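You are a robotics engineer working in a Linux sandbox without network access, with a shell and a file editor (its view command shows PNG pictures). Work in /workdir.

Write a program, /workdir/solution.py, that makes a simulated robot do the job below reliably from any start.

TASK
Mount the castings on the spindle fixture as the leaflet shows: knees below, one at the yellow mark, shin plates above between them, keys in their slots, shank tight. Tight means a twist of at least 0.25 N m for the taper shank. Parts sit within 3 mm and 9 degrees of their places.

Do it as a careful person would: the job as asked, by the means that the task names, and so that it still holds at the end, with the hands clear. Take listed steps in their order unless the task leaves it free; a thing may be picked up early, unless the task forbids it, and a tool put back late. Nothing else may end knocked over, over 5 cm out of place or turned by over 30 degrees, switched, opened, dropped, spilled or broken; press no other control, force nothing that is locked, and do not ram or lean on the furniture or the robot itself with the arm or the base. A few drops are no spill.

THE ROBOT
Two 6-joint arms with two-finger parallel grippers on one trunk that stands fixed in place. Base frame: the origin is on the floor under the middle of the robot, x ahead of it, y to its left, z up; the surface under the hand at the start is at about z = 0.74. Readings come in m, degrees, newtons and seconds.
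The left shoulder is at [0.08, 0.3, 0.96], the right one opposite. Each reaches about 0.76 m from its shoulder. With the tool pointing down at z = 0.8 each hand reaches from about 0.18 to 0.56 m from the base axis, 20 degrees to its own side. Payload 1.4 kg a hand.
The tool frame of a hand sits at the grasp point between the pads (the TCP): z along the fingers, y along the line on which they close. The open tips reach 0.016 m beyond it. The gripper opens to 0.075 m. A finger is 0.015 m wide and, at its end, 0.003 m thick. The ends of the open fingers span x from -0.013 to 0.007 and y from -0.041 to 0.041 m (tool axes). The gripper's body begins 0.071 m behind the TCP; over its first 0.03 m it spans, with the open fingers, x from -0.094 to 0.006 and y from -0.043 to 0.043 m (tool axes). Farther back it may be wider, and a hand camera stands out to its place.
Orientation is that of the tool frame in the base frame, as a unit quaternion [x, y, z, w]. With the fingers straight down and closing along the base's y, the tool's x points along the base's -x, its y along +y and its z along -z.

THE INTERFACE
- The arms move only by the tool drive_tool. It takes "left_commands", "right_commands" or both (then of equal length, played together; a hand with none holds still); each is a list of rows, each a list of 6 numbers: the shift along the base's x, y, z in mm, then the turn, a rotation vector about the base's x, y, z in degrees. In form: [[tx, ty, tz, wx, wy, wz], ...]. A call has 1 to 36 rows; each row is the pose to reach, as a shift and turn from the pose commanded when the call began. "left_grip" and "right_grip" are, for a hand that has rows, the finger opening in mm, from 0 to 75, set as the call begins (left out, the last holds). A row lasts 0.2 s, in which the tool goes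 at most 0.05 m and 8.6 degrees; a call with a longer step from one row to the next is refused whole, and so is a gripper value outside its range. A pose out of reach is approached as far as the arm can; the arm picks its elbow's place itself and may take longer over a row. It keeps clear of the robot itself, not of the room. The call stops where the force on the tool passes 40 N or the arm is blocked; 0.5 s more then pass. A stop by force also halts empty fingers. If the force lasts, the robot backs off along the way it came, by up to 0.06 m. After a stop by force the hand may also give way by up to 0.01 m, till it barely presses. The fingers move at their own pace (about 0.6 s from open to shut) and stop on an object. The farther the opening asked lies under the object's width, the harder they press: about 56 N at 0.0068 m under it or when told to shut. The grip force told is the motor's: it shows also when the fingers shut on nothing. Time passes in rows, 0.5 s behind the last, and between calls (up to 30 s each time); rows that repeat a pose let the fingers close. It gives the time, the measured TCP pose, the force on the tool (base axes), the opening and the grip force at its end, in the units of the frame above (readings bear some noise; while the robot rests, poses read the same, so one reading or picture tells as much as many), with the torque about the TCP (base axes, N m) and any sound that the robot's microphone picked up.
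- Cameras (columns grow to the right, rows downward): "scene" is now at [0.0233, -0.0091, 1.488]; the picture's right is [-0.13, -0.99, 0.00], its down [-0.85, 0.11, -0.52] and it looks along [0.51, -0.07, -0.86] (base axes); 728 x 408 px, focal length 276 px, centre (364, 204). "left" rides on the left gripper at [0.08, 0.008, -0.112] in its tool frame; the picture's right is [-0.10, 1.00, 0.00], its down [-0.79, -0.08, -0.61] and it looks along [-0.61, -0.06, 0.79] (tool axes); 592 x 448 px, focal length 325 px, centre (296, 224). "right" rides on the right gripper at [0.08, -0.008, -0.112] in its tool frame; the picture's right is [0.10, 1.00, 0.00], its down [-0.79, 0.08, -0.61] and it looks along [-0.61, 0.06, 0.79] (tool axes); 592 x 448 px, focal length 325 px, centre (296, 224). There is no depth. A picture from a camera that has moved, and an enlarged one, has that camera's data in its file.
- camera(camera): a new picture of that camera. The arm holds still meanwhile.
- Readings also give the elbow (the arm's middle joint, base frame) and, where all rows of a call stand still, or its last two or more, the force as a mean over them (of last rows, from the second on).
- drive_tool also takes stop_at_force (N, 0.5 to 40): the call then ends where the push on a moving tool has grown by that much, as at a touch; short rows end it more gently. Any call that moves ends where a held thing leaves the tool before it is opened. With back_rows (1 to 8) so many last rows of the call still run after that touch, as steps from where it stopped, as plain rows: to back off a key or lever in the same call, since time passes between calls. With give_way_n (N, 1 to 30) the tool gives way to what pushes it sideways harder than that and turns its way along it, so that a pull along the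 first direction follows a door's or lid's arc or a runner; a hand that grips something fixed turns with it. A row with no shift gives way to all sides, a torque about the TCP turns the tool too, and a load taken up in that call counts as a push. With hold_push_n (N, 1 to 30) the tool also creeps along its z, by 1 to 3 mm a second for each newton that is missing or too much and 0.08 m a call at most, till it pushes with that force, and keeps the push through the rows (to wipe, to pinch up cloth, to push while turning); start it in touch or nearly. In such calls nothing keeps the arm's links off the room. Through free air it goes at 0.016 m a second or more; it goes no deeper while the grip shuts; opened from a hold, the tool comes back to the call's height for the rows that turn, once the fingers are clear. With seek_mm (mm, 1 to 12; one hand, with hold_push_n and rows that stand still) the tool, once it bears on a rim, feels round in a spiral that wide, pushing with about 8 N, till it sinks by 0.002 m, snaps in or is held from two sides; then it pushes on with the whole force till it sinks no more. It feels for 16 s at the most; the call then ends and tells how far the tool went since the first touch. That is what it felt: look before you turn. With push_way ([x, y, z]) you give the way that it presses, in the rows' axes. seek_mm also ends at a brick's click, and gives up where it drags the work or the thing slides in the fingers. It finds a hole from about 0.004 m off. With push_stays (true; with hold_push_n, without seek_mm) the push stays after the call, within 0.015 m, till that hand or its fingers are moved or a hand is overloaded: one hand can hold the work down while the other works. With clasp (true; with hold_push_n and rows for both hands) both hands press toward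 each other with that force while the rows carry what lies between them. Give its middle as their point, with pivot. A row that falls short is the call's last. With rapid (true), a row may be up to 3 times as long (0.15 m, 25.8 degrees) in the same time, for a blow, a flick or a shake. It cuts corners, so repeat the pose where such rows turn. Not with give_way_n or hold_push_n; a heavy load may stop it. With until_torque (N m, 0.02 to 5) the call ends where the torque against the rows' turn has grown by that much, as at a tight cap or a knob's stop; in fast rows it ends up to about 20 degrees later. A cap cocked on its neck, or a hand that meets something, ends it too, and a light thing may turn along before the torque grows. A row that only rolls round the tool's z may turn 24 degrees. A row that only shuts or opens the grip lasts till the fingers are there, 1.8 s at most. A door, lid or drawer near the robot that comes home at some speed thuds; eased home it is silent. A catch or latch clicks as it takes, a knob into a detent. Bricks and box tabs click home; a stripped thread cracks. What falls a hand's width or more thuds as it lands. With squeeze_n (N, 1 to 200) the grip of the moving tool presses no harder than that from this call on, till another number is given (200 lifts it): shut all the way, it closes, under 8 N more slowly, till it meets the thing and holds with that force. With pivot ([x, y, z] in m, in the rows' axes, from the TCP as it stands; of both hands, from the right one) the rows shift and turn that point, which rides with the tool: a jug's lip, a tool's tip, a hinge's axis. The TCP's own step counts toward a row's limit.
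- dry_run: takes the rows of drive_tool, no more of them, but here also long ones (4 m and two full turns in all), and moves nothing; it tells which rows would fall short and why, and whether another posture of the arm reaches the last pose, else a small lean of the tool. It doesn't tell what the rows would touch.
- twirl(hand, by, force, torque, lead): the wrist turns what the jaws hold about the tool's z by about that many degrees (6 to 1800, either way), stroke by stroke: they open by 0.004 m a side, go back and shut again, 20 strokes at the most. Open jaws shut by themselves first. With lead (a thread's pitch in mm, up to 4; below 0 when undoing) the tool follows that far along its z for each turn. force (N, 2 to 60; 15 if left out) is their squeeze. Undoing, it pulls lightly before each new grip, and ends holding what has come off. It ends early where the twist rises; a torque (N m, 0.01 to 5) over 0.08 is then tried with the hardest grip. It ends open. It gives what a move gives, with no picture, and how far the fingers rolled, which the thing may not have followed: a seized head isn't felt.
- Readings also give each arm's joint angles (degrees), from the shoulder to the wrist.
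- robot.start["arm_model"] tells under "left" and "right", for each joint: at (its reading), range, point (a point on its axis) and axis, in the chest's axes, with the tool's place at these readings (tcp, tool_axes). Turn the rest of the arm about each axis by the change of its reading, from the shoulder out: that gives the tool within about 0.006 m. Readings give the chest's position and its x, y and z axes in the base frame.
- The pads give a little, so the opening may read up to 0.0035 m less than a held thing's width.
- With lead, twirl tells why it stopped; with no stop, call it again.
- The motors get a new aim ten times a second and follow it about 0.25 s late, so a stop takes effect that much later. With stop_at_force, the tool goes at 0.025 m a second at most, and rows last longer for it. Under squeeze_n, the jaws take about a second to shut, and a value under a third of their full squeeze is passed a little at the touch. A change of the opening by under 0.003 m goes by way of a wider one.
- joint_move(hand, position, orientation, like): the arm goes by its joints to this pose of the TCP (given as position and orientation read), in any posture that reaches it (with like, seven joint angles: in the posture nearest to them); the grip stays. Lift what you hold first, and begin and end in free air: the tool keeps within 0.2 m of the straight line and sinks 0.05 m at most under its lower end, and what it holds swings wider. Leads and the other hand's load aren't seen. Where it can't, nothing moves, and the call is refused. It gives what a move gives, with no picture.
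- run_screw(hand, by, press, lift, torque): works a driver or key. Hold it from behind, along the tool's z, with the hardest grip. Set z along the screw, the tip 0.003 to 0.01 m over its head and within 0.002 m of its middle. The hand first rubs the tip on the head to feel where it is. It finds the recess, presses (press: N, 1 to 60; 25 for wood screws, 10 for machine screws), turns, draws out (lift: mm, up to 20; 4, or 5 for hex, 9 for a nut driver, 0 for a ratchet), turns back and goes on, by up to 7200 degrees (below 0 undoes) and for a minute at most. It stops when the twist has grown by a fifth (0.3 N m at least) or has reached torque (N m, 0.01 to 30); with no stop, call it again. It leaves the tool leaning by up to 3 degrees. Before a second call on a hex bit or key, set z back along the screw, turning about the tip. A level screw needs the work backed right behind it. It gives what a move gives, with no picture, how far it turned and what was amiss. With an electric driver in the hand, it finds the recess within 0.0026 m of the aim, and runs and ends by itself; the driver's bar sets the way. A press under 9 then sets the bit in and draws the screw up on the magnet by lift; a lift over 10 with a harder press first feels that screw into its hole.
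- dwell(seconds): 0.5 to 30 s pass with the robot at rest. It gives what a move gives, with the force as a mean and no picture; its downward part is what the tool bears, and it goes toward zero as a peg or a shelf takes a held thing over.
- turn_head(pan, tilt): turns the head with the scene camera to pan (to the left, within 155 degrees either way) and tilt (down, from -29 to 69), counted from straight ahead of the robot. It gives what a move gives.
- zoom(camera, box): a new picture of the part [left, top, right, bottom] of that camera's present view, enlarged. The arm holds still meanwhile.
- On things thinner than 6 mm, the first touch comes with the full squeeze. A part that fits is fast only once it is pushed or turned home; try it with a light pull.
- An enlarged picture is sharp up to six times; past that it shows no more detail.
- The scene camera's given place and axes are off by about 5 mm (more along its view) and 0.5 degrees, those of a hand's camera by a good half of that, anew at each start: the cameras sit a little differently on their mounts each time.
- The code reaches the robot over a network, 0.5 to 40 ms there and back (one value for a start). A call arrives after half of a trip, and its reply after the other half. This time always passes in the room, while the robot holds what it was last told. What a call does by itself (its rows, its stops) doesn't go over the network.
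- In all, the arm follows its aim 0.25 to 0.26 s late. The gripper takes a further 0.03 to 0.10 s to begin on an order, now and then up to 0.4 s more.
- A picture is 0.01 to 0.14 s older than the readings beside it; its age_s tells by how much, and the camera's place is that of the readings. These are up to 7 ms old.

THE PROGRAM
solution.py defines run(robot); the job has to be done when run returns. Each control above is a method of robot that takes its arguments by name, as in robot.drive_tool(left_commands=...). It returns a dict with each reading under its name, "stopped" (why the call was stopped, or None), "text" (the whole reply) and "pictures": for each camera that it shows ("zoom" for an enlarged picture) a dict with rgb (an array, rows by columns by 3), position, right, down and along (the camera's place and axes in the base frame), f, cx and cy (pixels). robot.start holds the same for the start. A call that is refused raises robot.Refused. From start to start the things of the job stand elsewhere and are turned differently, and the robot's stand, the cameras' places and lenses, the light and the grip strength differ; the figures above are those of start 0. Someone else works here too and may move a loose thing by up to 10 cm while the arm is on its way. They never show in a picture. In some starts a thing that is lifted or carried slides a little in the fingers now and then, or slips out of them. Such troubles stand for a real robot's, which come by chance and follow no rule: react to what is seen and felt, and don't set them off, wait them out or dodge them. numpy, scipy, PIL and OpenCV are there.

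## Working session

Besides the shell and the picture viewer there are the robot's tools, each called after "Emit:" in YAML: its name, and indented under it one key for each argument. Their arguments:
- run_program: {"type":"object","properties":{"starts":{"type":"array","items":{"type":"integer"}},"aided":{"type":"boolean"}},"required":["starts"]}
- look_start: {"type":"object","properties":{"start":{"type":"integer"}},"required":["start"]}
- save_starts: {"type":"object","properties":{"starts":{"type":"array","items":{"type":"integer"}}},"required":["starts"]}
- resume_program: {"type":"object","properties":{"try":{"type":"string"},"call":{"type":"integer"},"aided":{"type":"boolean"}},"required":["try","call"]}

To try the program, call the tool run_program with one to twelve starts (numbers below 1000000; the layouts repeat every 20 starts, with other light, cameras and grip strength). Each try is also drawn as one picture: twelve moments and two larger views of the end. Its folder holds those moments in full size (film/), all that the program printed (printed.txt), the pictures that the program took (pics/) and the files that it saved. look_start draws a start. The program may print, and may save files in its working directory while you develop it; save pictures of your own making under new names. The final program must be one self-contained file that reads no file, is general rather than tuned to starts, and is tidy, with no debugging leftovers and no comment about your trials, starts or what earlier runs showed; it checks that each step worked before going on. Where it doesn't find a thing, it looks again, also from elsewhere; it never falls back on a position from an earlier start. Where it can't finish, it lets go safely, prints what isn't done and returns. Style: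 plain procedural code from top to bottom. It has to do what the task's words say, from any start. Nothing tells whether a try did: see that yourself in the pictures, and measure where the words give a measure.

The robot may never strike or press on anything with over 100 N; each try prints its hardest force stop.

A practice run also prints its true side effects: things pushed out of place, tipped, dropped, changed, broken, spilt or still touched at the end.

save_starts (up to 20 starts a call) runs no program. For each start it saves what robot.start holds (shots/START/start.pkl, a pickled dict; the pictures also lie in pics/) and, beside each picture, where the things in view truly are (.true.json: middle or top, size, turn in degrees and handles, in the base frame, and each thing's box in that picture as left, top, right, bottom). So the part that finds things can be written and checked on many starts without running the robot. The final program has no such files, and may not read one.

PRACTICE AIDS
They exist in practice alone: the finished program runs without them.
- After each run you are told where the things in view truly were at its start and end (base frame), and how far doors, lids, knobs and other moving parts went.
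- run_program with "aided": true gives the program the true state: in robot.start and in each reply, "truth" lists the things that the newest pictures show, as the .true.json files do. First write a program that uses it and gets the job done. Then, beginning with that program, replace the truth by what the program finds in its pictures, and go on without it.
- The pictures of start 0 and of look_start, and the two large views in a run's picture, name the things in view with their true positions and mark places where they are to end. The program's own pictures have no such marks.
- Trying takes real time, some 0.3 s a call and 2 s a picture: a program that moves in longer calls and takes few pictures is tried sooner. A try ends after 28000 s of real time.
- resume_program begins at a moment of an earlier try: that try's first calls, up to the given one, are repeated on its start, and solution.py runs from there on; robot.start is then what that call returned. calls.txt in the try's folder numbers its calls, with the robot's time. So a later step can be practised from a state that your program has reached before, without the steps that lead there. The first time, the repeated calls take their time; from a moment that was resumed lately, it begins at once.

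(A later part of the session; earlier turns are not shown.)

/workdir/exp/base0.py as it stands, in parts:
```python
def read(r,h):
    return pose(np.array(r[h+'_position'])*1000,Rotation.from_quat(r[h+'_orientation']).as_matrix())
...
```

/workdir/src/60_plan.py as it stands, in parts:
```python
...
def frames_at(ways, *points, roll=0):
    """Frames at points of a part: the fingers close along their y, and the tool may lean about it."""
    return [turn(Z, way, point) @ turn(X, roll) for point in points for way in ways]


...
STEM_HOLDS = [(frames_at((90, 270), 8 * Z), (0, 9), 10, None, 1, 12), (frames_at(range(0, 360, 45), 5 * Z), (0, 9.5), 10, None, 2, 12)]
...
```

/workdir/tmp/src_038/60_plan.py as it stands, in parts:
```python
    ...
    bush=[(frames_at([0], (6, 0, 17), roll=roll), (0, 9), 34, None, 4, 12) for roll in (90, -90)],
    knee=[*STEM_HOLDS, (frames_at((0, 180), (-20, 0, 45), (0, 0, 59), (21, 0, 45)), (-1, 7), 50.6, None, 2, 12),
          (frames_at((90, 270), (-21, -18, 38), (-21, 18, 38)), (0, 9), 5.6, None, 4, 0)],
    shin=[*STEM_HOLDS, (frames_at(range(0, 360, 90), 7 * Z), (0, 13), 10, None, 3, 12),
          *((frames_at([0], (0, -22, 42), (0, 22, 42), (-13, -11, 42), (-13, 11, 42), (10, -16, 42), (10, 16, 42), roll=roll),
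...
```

```bash
cd /workdir && cat src/00_head.py src/10_geom.py src/20_kin.py src/60_plan.py
```

```text
"""Mounts decks, bushes and castings on the spindle fixture in the leaflet's order, and screws the taper shank tight.

The parts are found and measured by matching the edges of their shapes to pictures. The same matching tells how far each
hand is from where its motors read it. Lengths are in mm and poses are 4 x 4 matrices in the base frame.
"""
import contextlib
import functools
import itertools

import cv2
import numpy as np
from scipy.linalg import block_diag
from scipy.spatial import cKDTree
from scipy.spatial.transform import Rotation

RAD = np.pi / 180
X, Y, Z = np.eye(3)
HANDS = ("left", "right")
TABLE = 740.0
ORDER = ["deck", *["bush"] * 3, *["knee"] * 3, "spacer", "deck", *["bush"] * 3, *["shin"] * 3, "collar", "flange", "shank"]
DECKS = [step for step, kind in enumerate(ORDER) if kind == "deck"]

PARTS = []                      # what has been found, the fixture first: each with its kind and its pose T
STACK = [None] * len(ORDER)     # for each step of the leaflet, the part that is mounted
CLUTTER = []                    # points on the other things that stand on the table
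SHUNNED = []                    # the hands and grasps that have failed on the present step
ARMS = {}                       # for each hand: its readings, its command, and what is known of its errors


# ---------------------------------------------------------------- poses

def rot(vector):
    return cv2.Rodrigues(np.asarray(vector, float))[0]


def rotvec(R):
    return Rotation.from_matrix(R[..., :3, :3]).as_rotvec()


def pose(p=(0, 0, 0), R=None):
    T = np.eye(4)
    T[:3, 3] = p
    if R is not None:
        T[:3, :3] = R
    return T


def turn(axis, degrees, p=(0, 0, 0)):
    return pose(p, rot(np.asarray(axis) * degrees * RAD))


def inv(T):
    return pose(-T[:3, :3].T @ T[:3, 3], T[:3, :3].T)


def apply(T, points):
    return np.asarray(points) @ T[:3, :3].T + T[:3, 3]


def shifted(T, by):
    return pose(T[:3, 3] + by, T[:3, :3])


def about(centre, change):
    """The motion that shifts the centre by change[:3] and turns about it by change[3:]."""
    R = rot(change[3:])
    return pose(centre + change[:3] - R @ centre, R)


def difference(T, start):
    """The shift and the turn that lead from the start to T."""
    return np.r_[T[:3, 3] - start[:3, 3], rotvec(T[:3, :3] @ start[:3, :3].T)]


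def changed(T, change):
    return about(T[:3, 3], change) @ T


def spread(side, up, lean, twist):
    """How far a pose may be off, in mm and degrees."""
    return np.diag([side, side, up, lean * RAD, lean * RAD, twist * RAD])


def norm(v):
    return np.linalg.norm(v, axis=-1)


def unit(v):
    return v / np.maximum(norm(v), 1e-9)[..., None]


def nearest(poses, T):
    """Which of the poses is turned most like T."""
    return norm(rotvec(poses @ inv(T))).argmin()
# ---------------------------------------------------------------- the arms' kinematics

UPPER_ARM, FOREARM, FOREARM_KINK = 264.0, np.hypot(245, 60), np.arctan2(60, 245)
SHOULDER_OUT, WRIST, TOOL = 20.0, 74.0, np.array([44.0, 0.0, 166.3])
ROOT = {"left": np.array([60.0, 300.0, 960.0]), "right": np.array([60.0, -300.0, 960.0])}
SIDE = {"left": -1, "right": 1}
LIMITS = np.array([[-148, 173], [-88, 118], [2, 175], [-88, 88], [2, 178], [-118, 118]]) * RAD

# The unknown errors of an arm: offset, sag under gravity and backlash of each joint, the pose of its base,
# the place of its tool, and a small rest that changes from pose to pose.
OFFSET, SAG, BACKLASH, BASE, TIP, REST = slice(0, 6), slice(6, 12), slice(12, 18), slice(18, 24), slice(24, 27), slice(27, 33)
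ERROR_SPREAD = np.r_[np.array([0.8, 0.7, 1, 2.5, 2, 3, 0, 0.15, 0.5, 0.5, 1.2, 0.4, 0.15, 0.04, 0.03, 0.04, 0.1, 0.1]) * RAD,
                     13, 8, 4, 0.3 * RAD, 0.8 * RAD, 0, 2, 2, 2, np.diag(spread(0.9, 0.9, 0.25, 0.25))]


def links(hand, q):
    """The frames of the six joints and of the tool."""
    s = SIDE[hand]
    steps = (pose(ROOT[hand], rot(Z * s * q[0])), pose(X * SHOULDER_OUT, rot(Y * q[1])),
             pose(Z * UPPER_ARM, rot(Y * q[2])), pose((-60, 0, 245), rot(Y * q[3])),
             pose(Z * WRIST, rot(X * s * (q[4] - np.pi / 2))), pose(R=rot(Z * s * q[5])), pose(TOOL))
    return list(itertools.accumulate(steps, np.matmul))


def forward(hand, q):
    return links(hand, q)[-1]


def inverse(hand, T):
    """Joint angles for tool poses."""
    s, R = SIDE[hand], T[..., :3, :3]
    w = T[..., :3, 3] - R @ TOOL - ROOT[hand]
    pan = np.arctan2(w[..., 1], w[..., 0])
    c, n = np.cos(pan)[..., None], np.sin(pan)[..., None]
    ahead, aside = c * R[..., 0, :] + n * R[..., 1, :], c * R[..., 1, :] - n * R[..., 0, :]
    pitch = np.arctan2(ahead[..., 2], R[..., 2, 2]) % (2 * np.pi)
    swing = np.arcsin(np.clip(-aside[..., 2], -1, 1))
    roll = np.arctan2(aside[..., 0], aside[..., 1])
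    out = np.hypot(w[..., 0], w[..., 1]) - SHOULDER_OUT - WRIST * np.sin(pitch)
    up = w[..., 2] - WRIST * np.cos(pitch)
    bend = np.arccos(np.clip((out ** 2 + up ** 2 - UPPER_ARM ** 2 - FOREARM ** 2) / (2 * UPPER_ARM * FOREARM), -1, 1))
    lift = np.arctan2(out, up) - np.arctan2(FOREARM * np.sin(bend), UPPER_ARM + FOREARM * np.cos(bend))
    elbow = bend + FOREARM_KINK
    return np.stack([s * pan, lift, elbow, pitch - lift - elbow, np.pi / 2 + s * swing, s * roll], -1)


def base_of(hand):
    return about(ROOT[hand], ARMS[hand]["error"][BASE])


def tool_at(hand, q):
    """Where the tool truly is at these true joint angles."""
    return base_of(hand) @ forward(hand, q) @ pose(ARMS[hand]["error"][TIP])


def posture(hand, T):
    """The true joint angles for true tool poses."""
    return inverse(hand, inv(base_of(hand)) @ T @ pose(-ARMS[hand]["error"][TIP]))


def scene_shift():
    """How far the whole scene seems to be shifted: most of the error that both arms' bases share is the head camera's."""
    return pose(0.7 * np.mean([arm["error"][BASE][:3] for arm in ARMS.values()], 0) * (1, 1, 0))


def leeway(hand, T):
    """By how many degrees the joints stay inside their range, as they stand and as they are read, for true tool poses."""
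    q = np.array([inverse(hand, inv(scene_shift()) @ T), posture(hand, T) - ARMS[hand]["error"][OFFSET]])
    margin = np.minimum(q - LIMITS[:, 0], LIMITS[:, 1] - q).min(-1)
    return np.minimum(margin / RAD - 3, ((q[..., 2] - FOREARM_KINK) / RAD - 14) / 2).min(0)


def within_range(hand, q):
    """The tool pose of the nearest posture in which the elbow is a little bent and no joint is at its stop."""
    q = q + max(FOREARM_KINK + 10 * RAD - q[2], 0) * np.array([0, -0.49, 1, -0.51, 0, 0])
    return forward(hand, np.clip(q, LIMITS[:, 0] + RAD, LIMITS[:, 1] - RAD))


def arm_line(hand, T):
    """Points along the arm from the wrist's motor to the elbow, for tool poses."""
    q = inverse(hand, T)
    pan, lift, pitch = SIDE[hand] * q[..., :1], q[..., 1:2], q[..., 1:4].sum(-1, keepdims=True)
    out = np.cos(pan) * X + np.sin(pan) * Y
    elbow = ROOT[hand] + out * (SHOULDER_OUT + UPPER_ARM * np.sin(lift)) + Z * UPPER_ARM * np.cos(lift)
    wrist = T[..., :3, 3] - T[..., :3, :3] @ TOOL
    hinge = wrist - WRIST * (out * np.sin(pitch) + Z * np.cos(pitch))
    motor = wrist + 42 * (Z * np.sin(pitch) - out * np.cos(pitch))
    return np.stack([motor, wrist, (wrist + hinge) / 2, *np.linspace(hinge, elbow, 7)], -2)


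# ---------------------------------------------------------------- choosing grasps, and stops on the way to change them

def frames_at(ways, *points, roll=0):
    """Frames at points of a part: the fingers close along their y, and the tool may lean about it."""
    return [turn(Z, way, point) @ turn(X, roll) for point in points for way in ways]


# Ways to hold a part: the frames, their x and z on the pads, the part's width there, the height that the fingers stay above,
# a cost, and by how many degrees the closing fingers can turn the part into the hold. Some serve only to take up a fallen part.
HOLDS = dict(
    deck=[(frames_at((0, 180), (33, 0, 6)), (0, 11), 17.8, 1.5, 0, 0), (frames_at((0, 180), (67, 0, 7)), (0, 10), 33, 1.5, 1.5, 0)],
    bush=[*((frames_at([way], z * Z), pad, width, floor, cost, 12) for way, width in ((0, 24), (90, 19)) for z, pad, floor, cost in
            ((26, (-1, 7), 17.5, 0), (30, (0, 12), 24, 4), (25, (0, 17), None, 3), (28, (0, 20), None, 14), (8, (0, 11), None, 2))),
          (frames_at((38, 142), 26 * Z), (-1, 7), 30.6, 17.5, 5, 0), (frames_at((38, 142), 30 * Z), (0, 10), 30.6, 23, 8, 0)],
    knee=[(frames_at((0, 180), 44 * Z), (-3, 13), 50.6, None, 0, 34), (frames_at((0, 180), 42 * Z), (-3, 21), 50.6, None, 3, 24),
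          (frames_at((0, 180), 42 * Z), (10, 16), 50.6, None, 4, 34), (frames_at((90, 270), 42 * Z), (-8, -10), 48, None, 1, 24)],
    shin=[(frames_at((0, 180), (1.5, 0, 42)), (-3, 4), 59, None, 0, 0), (frames_at((90, 270), (-1, 0, 42)), (-9, -12), 36.8, None, 0, 0)],
    spacer=[(frames_at([0], 50 * Z), (-2, 4), 28, None, 0, 0), (frames_at([0], 45 * Z), (0, 9), 28, None, 1, 0)],
    collar=[(frames_at([0], 11 * Z), (0, 9), 42, 4, 0, 0)],
    flange=[(frames_at([0], 4 * Z), (3, 13), 54, 1.5, 0, 0)],
    shank=[(frames_at([0], 10 * Z), (1, 10), 41.4, 5, 0, 0)])
STEM_HOLDS = [(frames_at((90, 270), 8 * Z), (0, 9), 10, None, 1, 12), (frames_at(range(0, 360, 45), 5 * Z), (0, 9.5), 10, None, 2, 12)]
FALLEN_HOLDS = dict(
    deck=[(frames_at([0], (38, 0, 6.8), roll=roll), (0, 8), 13.5, None, 4, 0) for roll in (90, -90)],
    bush=[(frames_at([0], (6, 0, 17), roll=roll), (0, 9), 34, None, 4, 12) for roll in (90, -90)],
    knee=[*STEM_HOLDS, (frames_at((90, 270), (-21, -18, 38), (-21, 18, 38)), (0, 9), 5.6, None, 4, 0),
          *((frames_at((0, 180), (-20, 0, 45), (0, 0, 59), (21, 0, 45)), pad, 50.6, None, cost, 12) for pad, cost in (((-1, 7), 2), ((0, 12), 12)))],
    shin=[*STEM_HOLDS, (frames_at(range(0, 360, 90), 7 * Z), (0, 13), 10, None, 3, 12),
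          *((frames_at([0], (0, -22, 42), (0, 22, 42), (-13, -11, 42), (-13, 11, 42), (10, -16, 42), (10, 16, 42), roll=roll),
             (0, 10), 4.3, None, 3, 12) for roll in (90, -90))],
    spacer=[(frames_at([0], 32.5 * Z, 58 * Z), (0, 10), 28, None, 3, 0)],
    collar=[(frames_at([0], (-15, 0, 11), roll=90), (0, 9), 22, None, 3, 0)],
    flange=[(frames_at([0], (-19, 0, 5.5), roll=90), (0, 9), 11, None, 3, 0)],
    shank=[(frames_at([0], 40 * Z), (0, 10), 34, None, 4, 0), *((frames_at([0], (-14.5, 0, 25), roll=roll), (0, 9), 50, None, 4, 0) for roll in (90, -90))])
APPROACHES = [(0, 0), (0, 3), *((twist, 0) for twist in (-12, 12, -24, 24, -34, 34))]     # each a twist and a slant
STOP_COST, HANDOVER_COST = 3.0, 7.0


@functools.cache
def grasps(kind):
    """Tool poses, in the part's axes, in which both pads bear well on the part and the fingers have room.

    With each come the width, the cost, the greatest twist, and whether it serves an upright part."""
    tree, found = cKDTree(SHAPES[kind]["skin"]), []
    for k, (frames, (x, z), width, floor, cost, twist) in enumerate(HOLDS[kind] + FALLEN_HOLDS[kind]):
        tools, upright = [], k < len(HOLDS[kind])
        leans = [*range(-170, -20, 10), *range(-20, 60, 5), 57.5, *range(60, 181, 10)] if upright else range(0, 360, 15)
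        for frame, lean in itertools.product(frames, leans):
            G = frame @ turn(Y, 180 - lean) @ pose((-x, 0, -z))
            raised = floor is not None and -45 < lean < 70
            tools.append(shifted(G, Z * max(floor - apply(G, FINGER_POINTS)[:, 2].min(), 0)) if raised else G)
        finger, pad = np.concatenate([FINGERS[0]["skin"] + Y * (width / 2 + room) for room in (3.5, 8)]), PAD_CORE + Y * (width / 2 - 0.3)
        rooms, *pads = (tree.query(placed(np.array(tools), points), distance_upper_bound=3)[0]
                        for points in (np.r_[finger, finger * (1, -1, 1), BODY_PROBES[1]], pad, pad * (1, -1, 1)))
        bearing = np.sum(np.less(pads, 1.3), 2).min(0)
        found += [(G, width, cost, twist, upright) for G in np.array(tools)[(rooms.min(1) > 2) & (bearing > np.median(bearing) / 3)]]
    return tuple(map(np.array, zip(*found)))


def has_fallen(T):
    return T[2, 2] < 0.985


def ways_back(tools, slant):
    """The directions from which tools come to their grasps: from above, but along the fingers' faces; with a slant also from behind."""
    closing, ahead = tools[..., :3, 1], tools[..., :3, 2]
    return unit(Z - closing * closing[..., 2:] - ahead * (abs(closing[..., 2:]) + np.asarray(slant)[..., None]))


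def opening_for(width, twist=0):
    return np.minimum(width + 16 + 0.7 * twist, 75)


def shortfall(value, scant, ample):
    """A cost that is 0 for an ample value and 1 for a scant one, and soon grows without bound below that."""
    lack = np.maximum((ample - value) / (ample - scant), 0)
    return np.where(lack > 1.2, np.inf, lack ** 2 + 20 * np.maximum(lack - 1, 0))


def stroke_costs(hand, tools, openings, rise, tree, backs=Z):
    """How awkward it is to go straight to each of the tool poses from so far back; infinite where it can't be done."""
    stages = np.tile(tools, (int(rise / 40) + 2, 1, 1, 1))
    stages[..., :3, 3] += np.linspace(0, rise, len(stages))[:, None, None] * backs
    q, room = posture(hand, tools), np.minimum(leeway(hand, tools), leeway(hand, stages[-1]))
    costs = 4 * shortfall(room, 0, 12) + 0.3 * (q[:, 4] - np.pi / 2) ** 2 + 0.1 * q[:, 5] ** 2
    tight = np.where(placed(tools, BODY_POINTS[::8])[..., 2].min(1) < TABLE, np.inf, 0)
    for stage in stages:
        k = np.flatnonzero(np.isfinite(costs + tight))
        fingers, body = clearances(hand, stage[k], openings[k], tree)
        tight[k] = np.maximum(tight[k], 2 * shortfall(fingers, 2.5, 7) + 4 * shortfall(body, 6, 20))
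    return costs + tight


def access(kind, site, tree, approaches=APPROACHES[:1]):
    """For each hand and grasp at a site: the least cost, the pose of the part to grasp it as, the opening and the slant.

    A part that stands free may be grasped askew by a twist: the closing fingers turn it."""
    G, widths, _, most, upright = grasps(kind)
    centre, (twists, slants) = apply(site["T"], SHAPES[kind]["middle"]), np.repeat(approaches, len(symmetries(kind)), 0).T[..., None]
    poses = np.concatenate([about(centre, np.r_[0, 0, 0, 0, 0, a * RAD]) @ site["T"] @ symmetries(kind) for a, _ in approaches])
    tools, openings, lying = poses[:, None] @ G, opening_for(widths, abs(twists)), all(map(has_fallen, poses))
    allowed = (abs(twists) <= most) & (upright & (slants == 0) | lying)
    if lying:
        tree = cKDTree(np.r_[tree.data, apply(site["T"], SHAPES[kind]["skin"])], balanced_tree=False)
    costs, backs = np.tile(np.where(allowed, abs(twists) / 4 + slants / 2, np.inf), (2, 1, 1)), ways_back(tools, slants)[allowed]
    costs[:, allowed] += [stroke_costs(hand, tools[allowed], openings[allowed], site["rise"], tree, backs) for hand in HANDS]
    best = costs.argmin(1)
    return costs.min(1), poses[best], openings[best, np.arange(len(G))], slants[best, 0]


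def site_on(support, offset, rims, rise, play=7.5):
    """A place for a part on or in another.

    It comes down from the height rise, may catch at the heights of the rims, and may end askew by so many degrees of play."""
    return dict(T=support["T"] @ offset, support=support, rims=rims, rise=rise, play=play)


def free_places(part, tree):
    """Places on the table with room for the part, the handiest first."""
    need, ahead = SHAPES[part["kind"]]["radius"] + 15, PARTS[0]["T"][0, 3]
    points = grid(300, 20) + (ahead - 120, 0, TABLE)
    points = points[(points[:, 0] > ahead - 160) & (points[:, 0] < ahead + 40)]
    room = np.minimum(tree.query(points + 8 * Z)[0], need + 40)
    merit, places = np.where(room > need, 3 * room - abs(points[:, 1]) - points[:, 0], -np.inf), []
    while len(places) < 3 and np.isfinite(merit.max()):
        places.append(points[merit.argmax()])
        merit[norm(points - places[-1]) < 70] = -np.inf
    return places


def on_table(T):
    return dict(T=T, support=None, rims=[0], rise=45, play=15)


def table_stops(part, tree):
    turns = range(0, 360 if part["kind"] in CASTINGS else 180, 45)
    return [on_table(turn(Z, a, place)) for place in free_places(part, tree) for a in turns]


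def stops(part, tree):
    """Sites where the part can be left upright in order to grasp it anew."""
    if part["kind"] not in CASTINGS:
        return table_stops(part, tree)
    others = [other for other in apart_from(part) if not other.get("lost")]
    holes = [(other, cup, CUP_DEPTH) for other in others if other["kind"] == "tray" for cup in CUPS]
    holes += [(other, (0, 0, 17.3), 16.7) for other in others if other["kind"] == "bush" and other.get("mounted")]
    taken = [middle(other) for other in others if other["kind"] in CASTINGS]
    free = [hole for hole in holes if all(norm(point - apply(hole[0]["T"], hole[1]) - 25 * Z) > 58 for point in taken)]
    return [site_on(support, turn(Z, a, point), [depth], 45, 15) for support, point, depth in free
            for a in range(0, 360, 30) if a % 180 or support["kind"] == "tray"]


def handovers(kind, held):
    """The costs of each hand's grasps if the part comes from the other hand, with that hand's grasp and the part's pose."""
    G, widths, *_ = grasps(kind)
    poses = [pose((350, 0, 1040), R) for R in Rotation.random(150, 0).as_matrix()]
    reach, approach = (np.array([[4 * shortfall(leeway(hand, T @ G @ pose(-back * Z)), 5, 20) for T in poses] for hand in HANDS]) for back in (0, 110))
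    takers = placed(G, np.concatenate([finger_points(opening_for(widths)), np.tile(BODY_POINTS, (len(G), 1, 1))], 1))
    costs, ways = np.full(held.shape, np.inf), {}
    for giver, g in zip(*np.nonzero(held < held.min() + 3)):
        apart = np.full(len(G), np.inf)
        k = np.flatnonzero(G[:, :3, 2] @ G[g, :3, 2] < -0.15)
        giving = cKDTree(apply(G[g], hand_points(opening_for(widths[g]))))
        apart[k] = 3 * shortfall(giving.query(takers[k], distance_upper_bound=20)[0].min(1), 5, 20)
        total = held[giver, g] + reach[giver, :, g, None] + np.maximum(reach, approach)[1 - giver] + apart
        for j in np.flatnonzero(total.min(0) < costs[1 - giver]):
            costs[1 - giver, j], ways[1 - giver, j] = total[:, j].min(), (g, poses[total[:, j].argmin()])
    return costs + HANDOVER_COST, ways


def next_move(part, goals, direct):
    """The first move of the cheapest way to bring the part to one of the goals, or None."""
    kind, tree = part["kind"], obstacles(apart_from(part))
    G, widths, grasp_costs, *_ = grasps(kind)
    grasp_costs = np.tile(grasp_costs.astype(float), (2, 1))
    for hand, failed in SHUNNED:
        grasp_costs[HANDS.index(hand)] += 2 * (norm(rotvec(G @ inv(failed))) < 22 * RAD)
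    held, starts, openings, slants = access(kind, on_table(part["T"]), tree, APPROACHES[:-2 if direct else None])
    if not (goals and np.isfinite(held).any()):
        return None
    options, holds = [(*access(kind, goal, tree)[:2], goal) for goal in goals], [(held + grasp_costs, None)]
    if not direct:
        between = [(*access(kind, site, tree)[:2], site) for site in stops(part, tree)]
        for _ in range(3):
            onward = np.min([costs for costs, _, _ in options], 0) + grasp_costs
            options[len(goals):] = [(costs + STOP_COST + (costs + onward).min(), poses, site) for costs, poses, site in between]
    onward = np.array([costs for costs, _, _ in options])
    while not direct and len(holds) < 3 and holds[-1][0].min() + HANDOVER_COST + 3 < min((costs + onward).min() for costs, _ in holds):
        costs, ways = handovers(kind, holds[-1][0])
        holds.append((costs + grasp_costs, ways))
    total = np.array([costs + onward for costs, _ in holds])
    if not np.isfinite(total).any():
        return None
    count, k, h, g = np.unravel_index(total.argmin(), total.shape)
    move = dict(cost=total.min(), part=part, site=options[k][2], end=options[k][1][h, g], placer=HANDS[h], grips=[])
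    for _, ways in holds[count::-1]:
        before, T = ways[h, g] if ways else (None, starts[h, g])
        opening = opening_for(widths[g]) if ways else openings[h, g]
        move["grips"].insert(0, dict(hand=HANDS[h], G=G[g], T=T, width=widths[g], opening=opening, slant=slants[h, g]))
        h, g = 1 - h, before
    return move


def on_spindle(part):
    return norm(apply(inv(PARTS[0]["T"]), middle(part))[:2]) < 9


def urgency(part):
    """1 if the part stands so near the fixture that the stack will be in the way, 2 if it also stands behind it, else 0."""
    x, y, _ = part["T"][:3, 3] - PARTS[0]["T"][:3, 3]
    return (np.hypot(x - np.clip(x, 0, 80), y) < 110 + SHAPES[part["kind"]]["radius"]) * (1 + (x > 20))


def clearing_move(part):
    """A move that takes a neighbour away from a part that can't be grasped for it, or None."""
    near = [each for each in apart_from(part) if not each.get("mounted") and each["kind"] not in ("tray", "knee")]
    near = sorted(near, key=lambda each: norm(middle(each) - middle(part)))[:4]
    for group in itertools.chain(*(itertools.combinations(near, count) for count in (0, 1, 2, 3))):
        if access(part["kind"], on_table(part["T"]), obstacles(apart_from(part, *group)), APPROACHES)[0].min() < 8:
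            sites = table_stops(group[0], obstacles(PARTS)) if group else []
            sites = [site for site in sites if norm(site["T"][:3, 3] - middle(part)) > 130]
            return next_move(group[0], sites, True) if sites else None
    return None


def best_move(kind, goal):
    """The cheapest next move of a loose part towards the goal.

    One that blocks the goal or has fallen on the stack goes first, then those that the growing stack would shut in."""
    loose = [part for part in PARTS if part["kind"] == kind and not part.get("mounted")]
    loose = [part for part in loose if norm(middle(part)[:2] - goal["T"][:2, 3]) < 25] or [
        part for part in loose if has_fallen(part["T"]) and norm(middle(part)[:2] - PARTS[0]["T"][:2, 3]) < 100] or loose
    moves = []
    for level, direct in itertools.product((2, 1, 0), (True, False)):
        moves += filter(None, [next_move(part, [goal], direct or on_spindle(part)) for part in loose if urgency(part) == level])
        if any(move["cost"] < (STOP_COST + 2 if direct else 6 + 6 * level) for move in moves):
            break
    return min(moves or filter(None, map(clearing_move, loose)), key=lambda move: move["cost"], default=None)
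```

```bash
cd /workdir && cat tmp/t54.py; cat src/65_arm.py
```

```text
exec(open('/workdir/tools/dev.py').read())
from multiprocessing import Pool
import copy
def frame(P):
    F=P[0]['T']; return F@inv(pose((round((F[0,3]-498.3)/50)*50+498.3,round(F[1,3]/50)*50,740)))
CAL=[]
for d in sorted(glob.glob('runs/03[35679]_*')+glob.glob('runs/032_*')):
    fs=sorted(glob.glob(d+'/state*.pkl'),key=lambda f:int(f.split('state')[-1][:-4]))
    if fs:
        P,C,A,S,_=pickle.load(open(fs[len(fs)//2],'rb')); CAL.append((d[5:],frame(P),{h:A[h]['error'] for h in HANDS}))
CASES=dict(a=('runs/037_start162/state391.pkl','bush',(759,165)),b=('runs/037_start176/state399.pkl','bush',(747,170)),c=('runs/037_start175/state251.pkl','knee',None))
def f(a):
    case,k=a; name,W,E=CAL[k]; fn,kind,true=CASES[case]
    P,C,A,S,_=pickle.load(open(fn,'rb')); PARTS[:]=P; ARMS.update(A); STACK[:]=S; D=W@inv(frame(P))
    for p in P: p['T']=D@p['T']
    CLUTTER[:]=[apply(D,c) for c in C]
    for h in HANDS: ARMS[h]['error']=E[h]
    p=max((p for p in PARTS if p['kind']==kind),key=lambda p:middle(p)[0])
    if true: p['T'][:2,3]=apply(W,(*true,740))[:2]
    G,w,gc,*_=grasps(kind); held,starts,_,_=access(kind,on_table(p['T']),obstacles(apart_from(p)),APPROACHES)
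    c=held[0]+gc; g=c.argmin(); T=starts[0,g]@G[g]
    return c[g],inverse('left',inv(W)@T)[2]/RAD,w[g],gc[g],np.arccos(-T[2,2])/RAD,(W@inv(scene_shift()))[0,3],E['left'][BASE][0]-W[0,3]
for case in sys.argv[1]:
    with Pool(2) as pool: R=np.array(pool.map(f,[(case,k) for k in range(len(CAL))]))
    o=np.argsort(-R[:,0])[:12]; print(case,'none',np.isinf(R[:,0]).sum(),'of',len(R),'truly short',((R[:,1]<14)&np.isfinite(R[:,0])).sum(),' | '.join('%.0f e%.0f w%.0f c%.0f t%.0f s%.0f r%.0f'%tuple(r) for r in R[o]),'tips',(R[:,3]>11).sum())
# ---------------------------------------------------------------- where the hands truly are

def joint_terms(hand, q):
    """How each joint moves the tool, and the torque of the arm's weight on it."""
    frames, s = links(hand, q), SIDE[hand]
    axes = np.array([T[:3, :3] @ axis for T, axis in zip(frames, (Z * s, Y, Y, Y, X * s, Z * s))])
    p = np.array([T[:3, 3] for T in frames])
    centres = np.array([p[0], (p[1] + p[2]) / 2, (p[2] + p[3]) / 2, apply(frames[3], (0, 0, 55)), p[4], apply(frames[5], (5, 0, 75))])
    weights = np.array([0, 1.4, 1.0, 0.47, 0.4, 0.7]) * 9.81e-3
    torque = [-weights[j:] @ (centres[j:] - p[j]) @ np.cross(Z, axes[j]) for j in range(6)]
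    return np.c_[np.cross(axes, p[6] - p[:6]), axes].T, np.array(torque)


def forget_errors(hand):
    ARMS[hand].update(error=np.zeros(len(ERROR_SPREAD)), doubt=np.diag(ERROR_SPREAD ** 2))


def joint_errors(hand, q):
    e = ARMS[hand]["error"]
    return e[OFFSET] + e[SAG] * joint_terms(hand, q)[1] + e[BACKLASH] * ARMS[hand]["play"]


def true_pose(hand, T):
    """Where the tool is when it reads T."""
    e, q = ARMS[hand]["error"], inverse(hand, T)
    return changed(tool_at(hand, q + joint_errors(hand, q)), e[REST])


def reading_for(hand, T):
    """The reading at which the tool truly is at T, or as near as it gets."""
    reached = scene_shift() @ within_range(hand, inverse(hand, inv(scene_shift()) @ T))
    q = posture(hand, changed(reached, -ARMS[hand]["error"][REST]))
    return within_range(hand, q - joint_errors(hand, q))


def tool(hand):
    return true_pose(hand, ARMS[hand]["read"])


def error_effect(hand):
    """How each of the errors shifts and turns the tool where it is now."""
    arm, T = ARMS[hand], tool(hand)
    J, torque = joint_terms(hand, posture(hand, T))
    base = np.eye(6)
    base[:3, 3:] = np.cross(np.eye(3), T[:3, 3] - ROOT[hand]).T
    return np.c_[J, J * torque, J * arm["play"], base, np.r_[T[:3, :3], np.zeros((3, 3))], np.eye(6)]


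def reading(reply, hand):
    return pose(np.array(reply[hand + "_position"]) * 1000, Rotation.from_quat(reply[hand + "_orientation"]).as_matrix())


def take_readings(reply, hand, path):
    """Notes where a hand got to along the path of commands; what it holds went with it."""
    arm, T = ARMS[hand], reading(reply, hand)
    q = inverse(hand, np.array([arm["read"], *path, T]))
    q[1:-1] += q[-1] - q[-2]
    step = difference(T, arm["read"])
    for change in np.diff(q if norm(step[:3]) > 8 else q[[0, -1]], axis=0):
        arm["play"] = np.clip(arm["play"] - change / (0.3 * RAD), -1, 1)
    keep = np.ones(len(ERROR_SPREAD))
    keep[REST] = 0.95 * np.exp(-norm(step[:3]) / 200 - norm(step[3:]) / 0.7)
    arm["error"] = arm["error"] * keep
    arm["doubt"] = arm["doubt"] * np.outer(keep, keep) + np.diag((1 - keep ** 2 + 1e-5) * ERROR_SPREAD ** 2)
    arm.update(read=T, opening=reply[hand + "_grip_width"] * 1000, twist=reply[hand + "_moment"][2])
    if arm["part"]:
        arm["part"]["T"] = tool(hand) @ arm["hold"]
        if arm["opening"] < min(3, arm["width"] / 2):
            arm["part"]["lost"], arm["part"] = "dropped", None


# ---------------------------------------------------------------- moving

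STIFFNESS = np.array([80, 80, 80, 10, 10, 10]) * 1000.0
FRICTION = np.array([0.22, 0.2, 0.32, 0.32, 0.32, 0.3]) * RAD


def recover(robot, reply):
    """After a stop the commanded poses aren't known: they are set to those that are read. The stack may have been hit."""
    for hand, arm in ARMS.items():
        T = reading(reply, hand)
        arm.update(command=T, aim=T, sent=inverse(hand, T), lead=np.zeros(6))
        with contextlib.suppress(robot.Refused):
            reply = robot.joint_move(hand=hand, position=reply[hand + "_position"], orientation=reply[hand + "_orientation"],
                                     like=reply[hand + "_joint angles"])
        take_readings(reply, hand, [])
    if STACK[0]:
        STACK[0]["lost"] = True


def drive(robot, hand, commands, grip=None, **options):
    """Sends a hand along commanded poses. False if it was stopped."""
    arm, path = ARMS[hand], []
    for start, T in zip([arm["command"], *commands], commands):
        step = difference(T, start)
        count = int(max(norm(step[:3]) / 48, norm(step[3:]) / (8.4 * RAD))) + 1
        path += [changed(start, step * (k + 1) / count) for k in range(count)]
    if grip is not None:
        options[hand + "_grip"] = float(grip)
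    for k in range(0, len(path), 36):
        rows = [(difference(T, arm["command"]) / (1, 1, 1, RAD, RAD, RAD)).tolist() for T in path[k:k + 36]]
        reply = robot.drive_tool(**{hand + "_commands": rows}, **options)
        take_readings(reply, hand, path[k:k + 36])
        if reply["stopped"] or "out of reach" in reply["text"]:
            recover(robot, reply)
            return False
        arm["command"] = path[k:k + 36][-1]
    return True


def paced(poses, pace):
    """Rows through the poses, at most so many mm apart, that start and end gently."""
    steps = np.array([difference(b, a) for a, b in zip(poses, poses[1:])])
    marks = np.r_[0, np.cumsum(np.maximum(norm(steps[:, :3]) / pace, norm(steps[:, 3:]) / (7.5 * RAD)) + 1e-6)]
    count = int(marks[-1] + 2.3)
    speeds = np.minimum(1, np.minimum(np.arange(count) + 1.5, np.arange(count, 0, -1)) / 2.5)
    at = np.interp(np.cumsum(speeds) / speeds.sum() * marks[-1], marks, np.arange(len(marks))) - 1e-9
    return [changed(poses[int(a)], steps[int(a)] * (a % 1)) for a in at]


def next_command(hand, T, press):
    """The command that brings the soft joints to the reading T: ahead of their friction, and bearing the held part.

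    With press, the part is also pushed straight down at its middle by so many newtons."""
    arm, q = ARMS[hand], inverse(hand, T)
    J, torque = joint_terms(hand, q)
    arm["lead"] = np.clip(arm["lead"] + (q - arm["sent"]) / (0.75 * FRICTION), -1, 1)
    arm.update(aim=T, sent=q)
    force, lever = -press * Z, np.zeros(3)
    if arm["part"]:
        force = force + WEIGHT[arm["part"]["kind"]] * Z
        lever = T[:3, :3] @ apply(arm["hold"], SHAPES[arm["part"]["kind"]]["middle"] * Z)
    q = q + np.r_[force, np.cross(lever, force)] @ J / STIFFNESS
    return forward(hand, q + arm["lead"] * (FRICTION + abs(torque) * (0, 0.035 * RAD, 0, 0, 0, 0)))


def glide(robot, hand, poses, pace, grip=None, press=0, **options):
    """Takes the tool straight from pose to pose, by so many mm a row."""
    aims = paced([ARMS[hand]["aim"], *(reading_for(hand, changed(T, ARMS[hand]["trim"])) for T in poses)], pace)
    return drive(robot, hand, [next_command(hand, T, press) for T in aims], grip, **options)


def trim(hand, T, gain):
    """Learns from a miss of the pose T how far the tool trails its commands."""
    most = np.diag(spread(12, 15, 3, 3))
    ARMS[hand]["trim"] = np.clip(ARMS[hand]["trim"] + gain * difference(T, tool(hand)), -most, most)


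def settle(robot, hand, T, within, tries):
    """Corrects the tool until it is so near to T; its height counts for less."""
    for _ in range(tries):
        if norm(difference(T, tool(hand))[:3] * (1, 1, 0.6)) > within:
            trim(hand, T, 0.7)
            glide(robot, hand, [T], 4)


def other(hand):
    return HANDS[hand == "left"]


def arms_gap(hand, tools):
    """How far the arm keeps from the other one in each of these tool poses, up to 50 mm."""
    tree = cKDTree(arm_points(other(hand), tool(other(hand))))
    hand_gap = tree.query(placed(tools, hand_points()), distance_upper_bound=50)[0].min(-1)
    return np.minimum(hand_gap, tree.query(arm_line(hand, tools))[0].min(-1) - ARM_RADIUS).clip(max=50)


def ways_off(hand, T):
    """The posture at T, and postures by way of which the arm may leave it: above it, nearer to the shoulder or farther, or behind the tool."""
    out = unit((T[:3, 3] - ROOT[hand]) * (1, 1, 0))
    shifts = [up * Z - back * out for up, back in ((0, 0), (35, 8), (80, 20), (150, 50), (230, 110), (30, 60), (90, 130), (110, -40))]
    q = posture(hand, np.array([shifted(T, shift) for shift in (*shifts, 20 * Z - 70 * T[:3, 2])]))
    return np.clip(q, *LIMITS.T + ARMS[hand]["error"][OFFSET])


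def route(hand, T, opening=0):
    """Tool poses on a short way to T that keeps clear of everything, and of the ends of the joints' ranges."""
    arm, start = ARMS[hand], tool(hand)
    tree = obstacles(apart_from(arm["part"]), arm_points(other(hand), tool(other(hand))))
    load = apply(arm["hold"], thinned(SHAPES[arm["part"]["kind"]]["skin"], 9)) if arm["part"] else np.zeros((1, 3))
    vias = [ways_off(hand, end) for end in (start, T)]
    ways = [np.array([vias[0][0], a, b, vias[1][0]]) for a, b in itertools.product(*vias)]
    spans = [norm(np.diff(way, axis=0) * (450, 350, 300, 200, 170, 100)) for way in ways]
    least, best = np.inf, None
    for span, way in sorted(zip(spans, ways), key=lambda pair: pair[0].sum()):
        if span.sum() < least:
            q = np.concatenate([np.linspace(a, b, int(length / 25) + 2)[1:] for a, b, length in zip(way, way[1:], span)])
            tools = np.array([tool_at(hand, each) for each in [way[0], *q]])
            gaps = np.array([*clearances(hand, tools, max(opening, arm["opening"]), tree, 25), gap(tools, [load], tree, 25),
                             arms_gap(hand, tools) / 2, 20 + 2 * leeway(hand, tools)])
            wanted = np.minimum(*(gaps[:, [k]] + 0.3 * norm(tools[:, :3, 3] - tools[k, :3, 3]) for k in (0, -1)))
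            lack = np.maximum(1 - (gaps + 1) / np.clip(wanted, 3, 25), 0)
            cost = span.sum() + 1500 * lack.max() ** 2 + 100 * (lack ** 2).sum()
            if cost < least:
                least, best = cost, tools[1:]
                lacks = lack.max(1)  # dev
    log("travel", hand, T[:3, 3], "lack", lacks[3], lacks[:3].max())
    return best


def travel(robot, hand, T, grip=None):
    """Takes a hand through free air to T. False if it doesn't get there, or loses what it holds.

    An arm that has been nearly stretched is given time to come to rest."""
    arm, load = ARMS[hand], ARMS[hand]["part"]
    arm["trim"] = arm["trim"] / 2
    for _ in range(3):
        way = route(hand, T, grip or 0)
        arrived = glide(robot, hand, way, 24 if load else 34, grip)
        if inverse(hand, way)[:, 2].min() < 40 * RAD:
            drive(robot, hand, [arm["command"]] * 4)
        if arrived or arm["part"] is not load or norm(difference(T, tool(hand))[:3]) < 25:
            return arm["part"] is load
        glide(robot, hand, [shifted(tool(hand), 40 * Z - 30 * unit(tool(hand)[:3, 3] - ROOT[hand]))], 15)
    return False
```

```bash
cd /workdir && python3 - <<'E'
p='src/60_plan.py'; s=open(p).read()
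a='''    knee=[*STEM_HOLDS, (frames_at((90, 270), (-21, -18, 38), (-21, 18, 38)), (0, 9), 5.6, None, 4, 0),
          *((frames_at((0, 180), (-20, 0, 45), (0, 0, 59), (21, 0, 45)), pad, 50.6, None, cost, 12) for pad, cost in (((-1, 7), 2), ((0, 12), 12)))],
'''
b='''    knee=[*STEM_HOLDS, (frames_at((0, 180), (-20, 0, 45), (0, 0, 59), (21, 0, 45)), (-1, 7), 50.6, None, 2, 12),
          (frames_at((90, 270), (-21, -18, 38), (-21, 18, 38)), (0, 9), 5.6, None, 4, 0)],
'''
assert a in s; open(p,'w').write(s.replace(a,b))
E
tools/b.sh 99 99 "" "" ; time timeout 500 python3 -u tmp/t54.py c | head
```

```text
c none 6 of 49 truly short 6 inf e14 w51 c0 t162 s9 r-16 | inf e14 w51 c0 t162 s15 r-16 | inf e14 w51 c0 t162 s10 r-14 | inf e14 w51 c0 t162 s12 r-18 | inf e14 w51 c0 t162 s12 r-13 | inf e14 w51 c0 t162 s9 r-17 | 33 e42 w51 c4 t57 s3 r-9 | 32 e42 w51 c4 t57 s3 r-9 | 32 e42 w51 c4 t57 s4 r-7 | 32 e42 w51 c4 t57 s2 r-8 | 31 e42 w51 c4 t57 s2 r-9 | 31 e42 w51 c4 t57 s5 r9 tips 0
real	0m6.814s
user	0m11.028s
sys	0m0.218s
```

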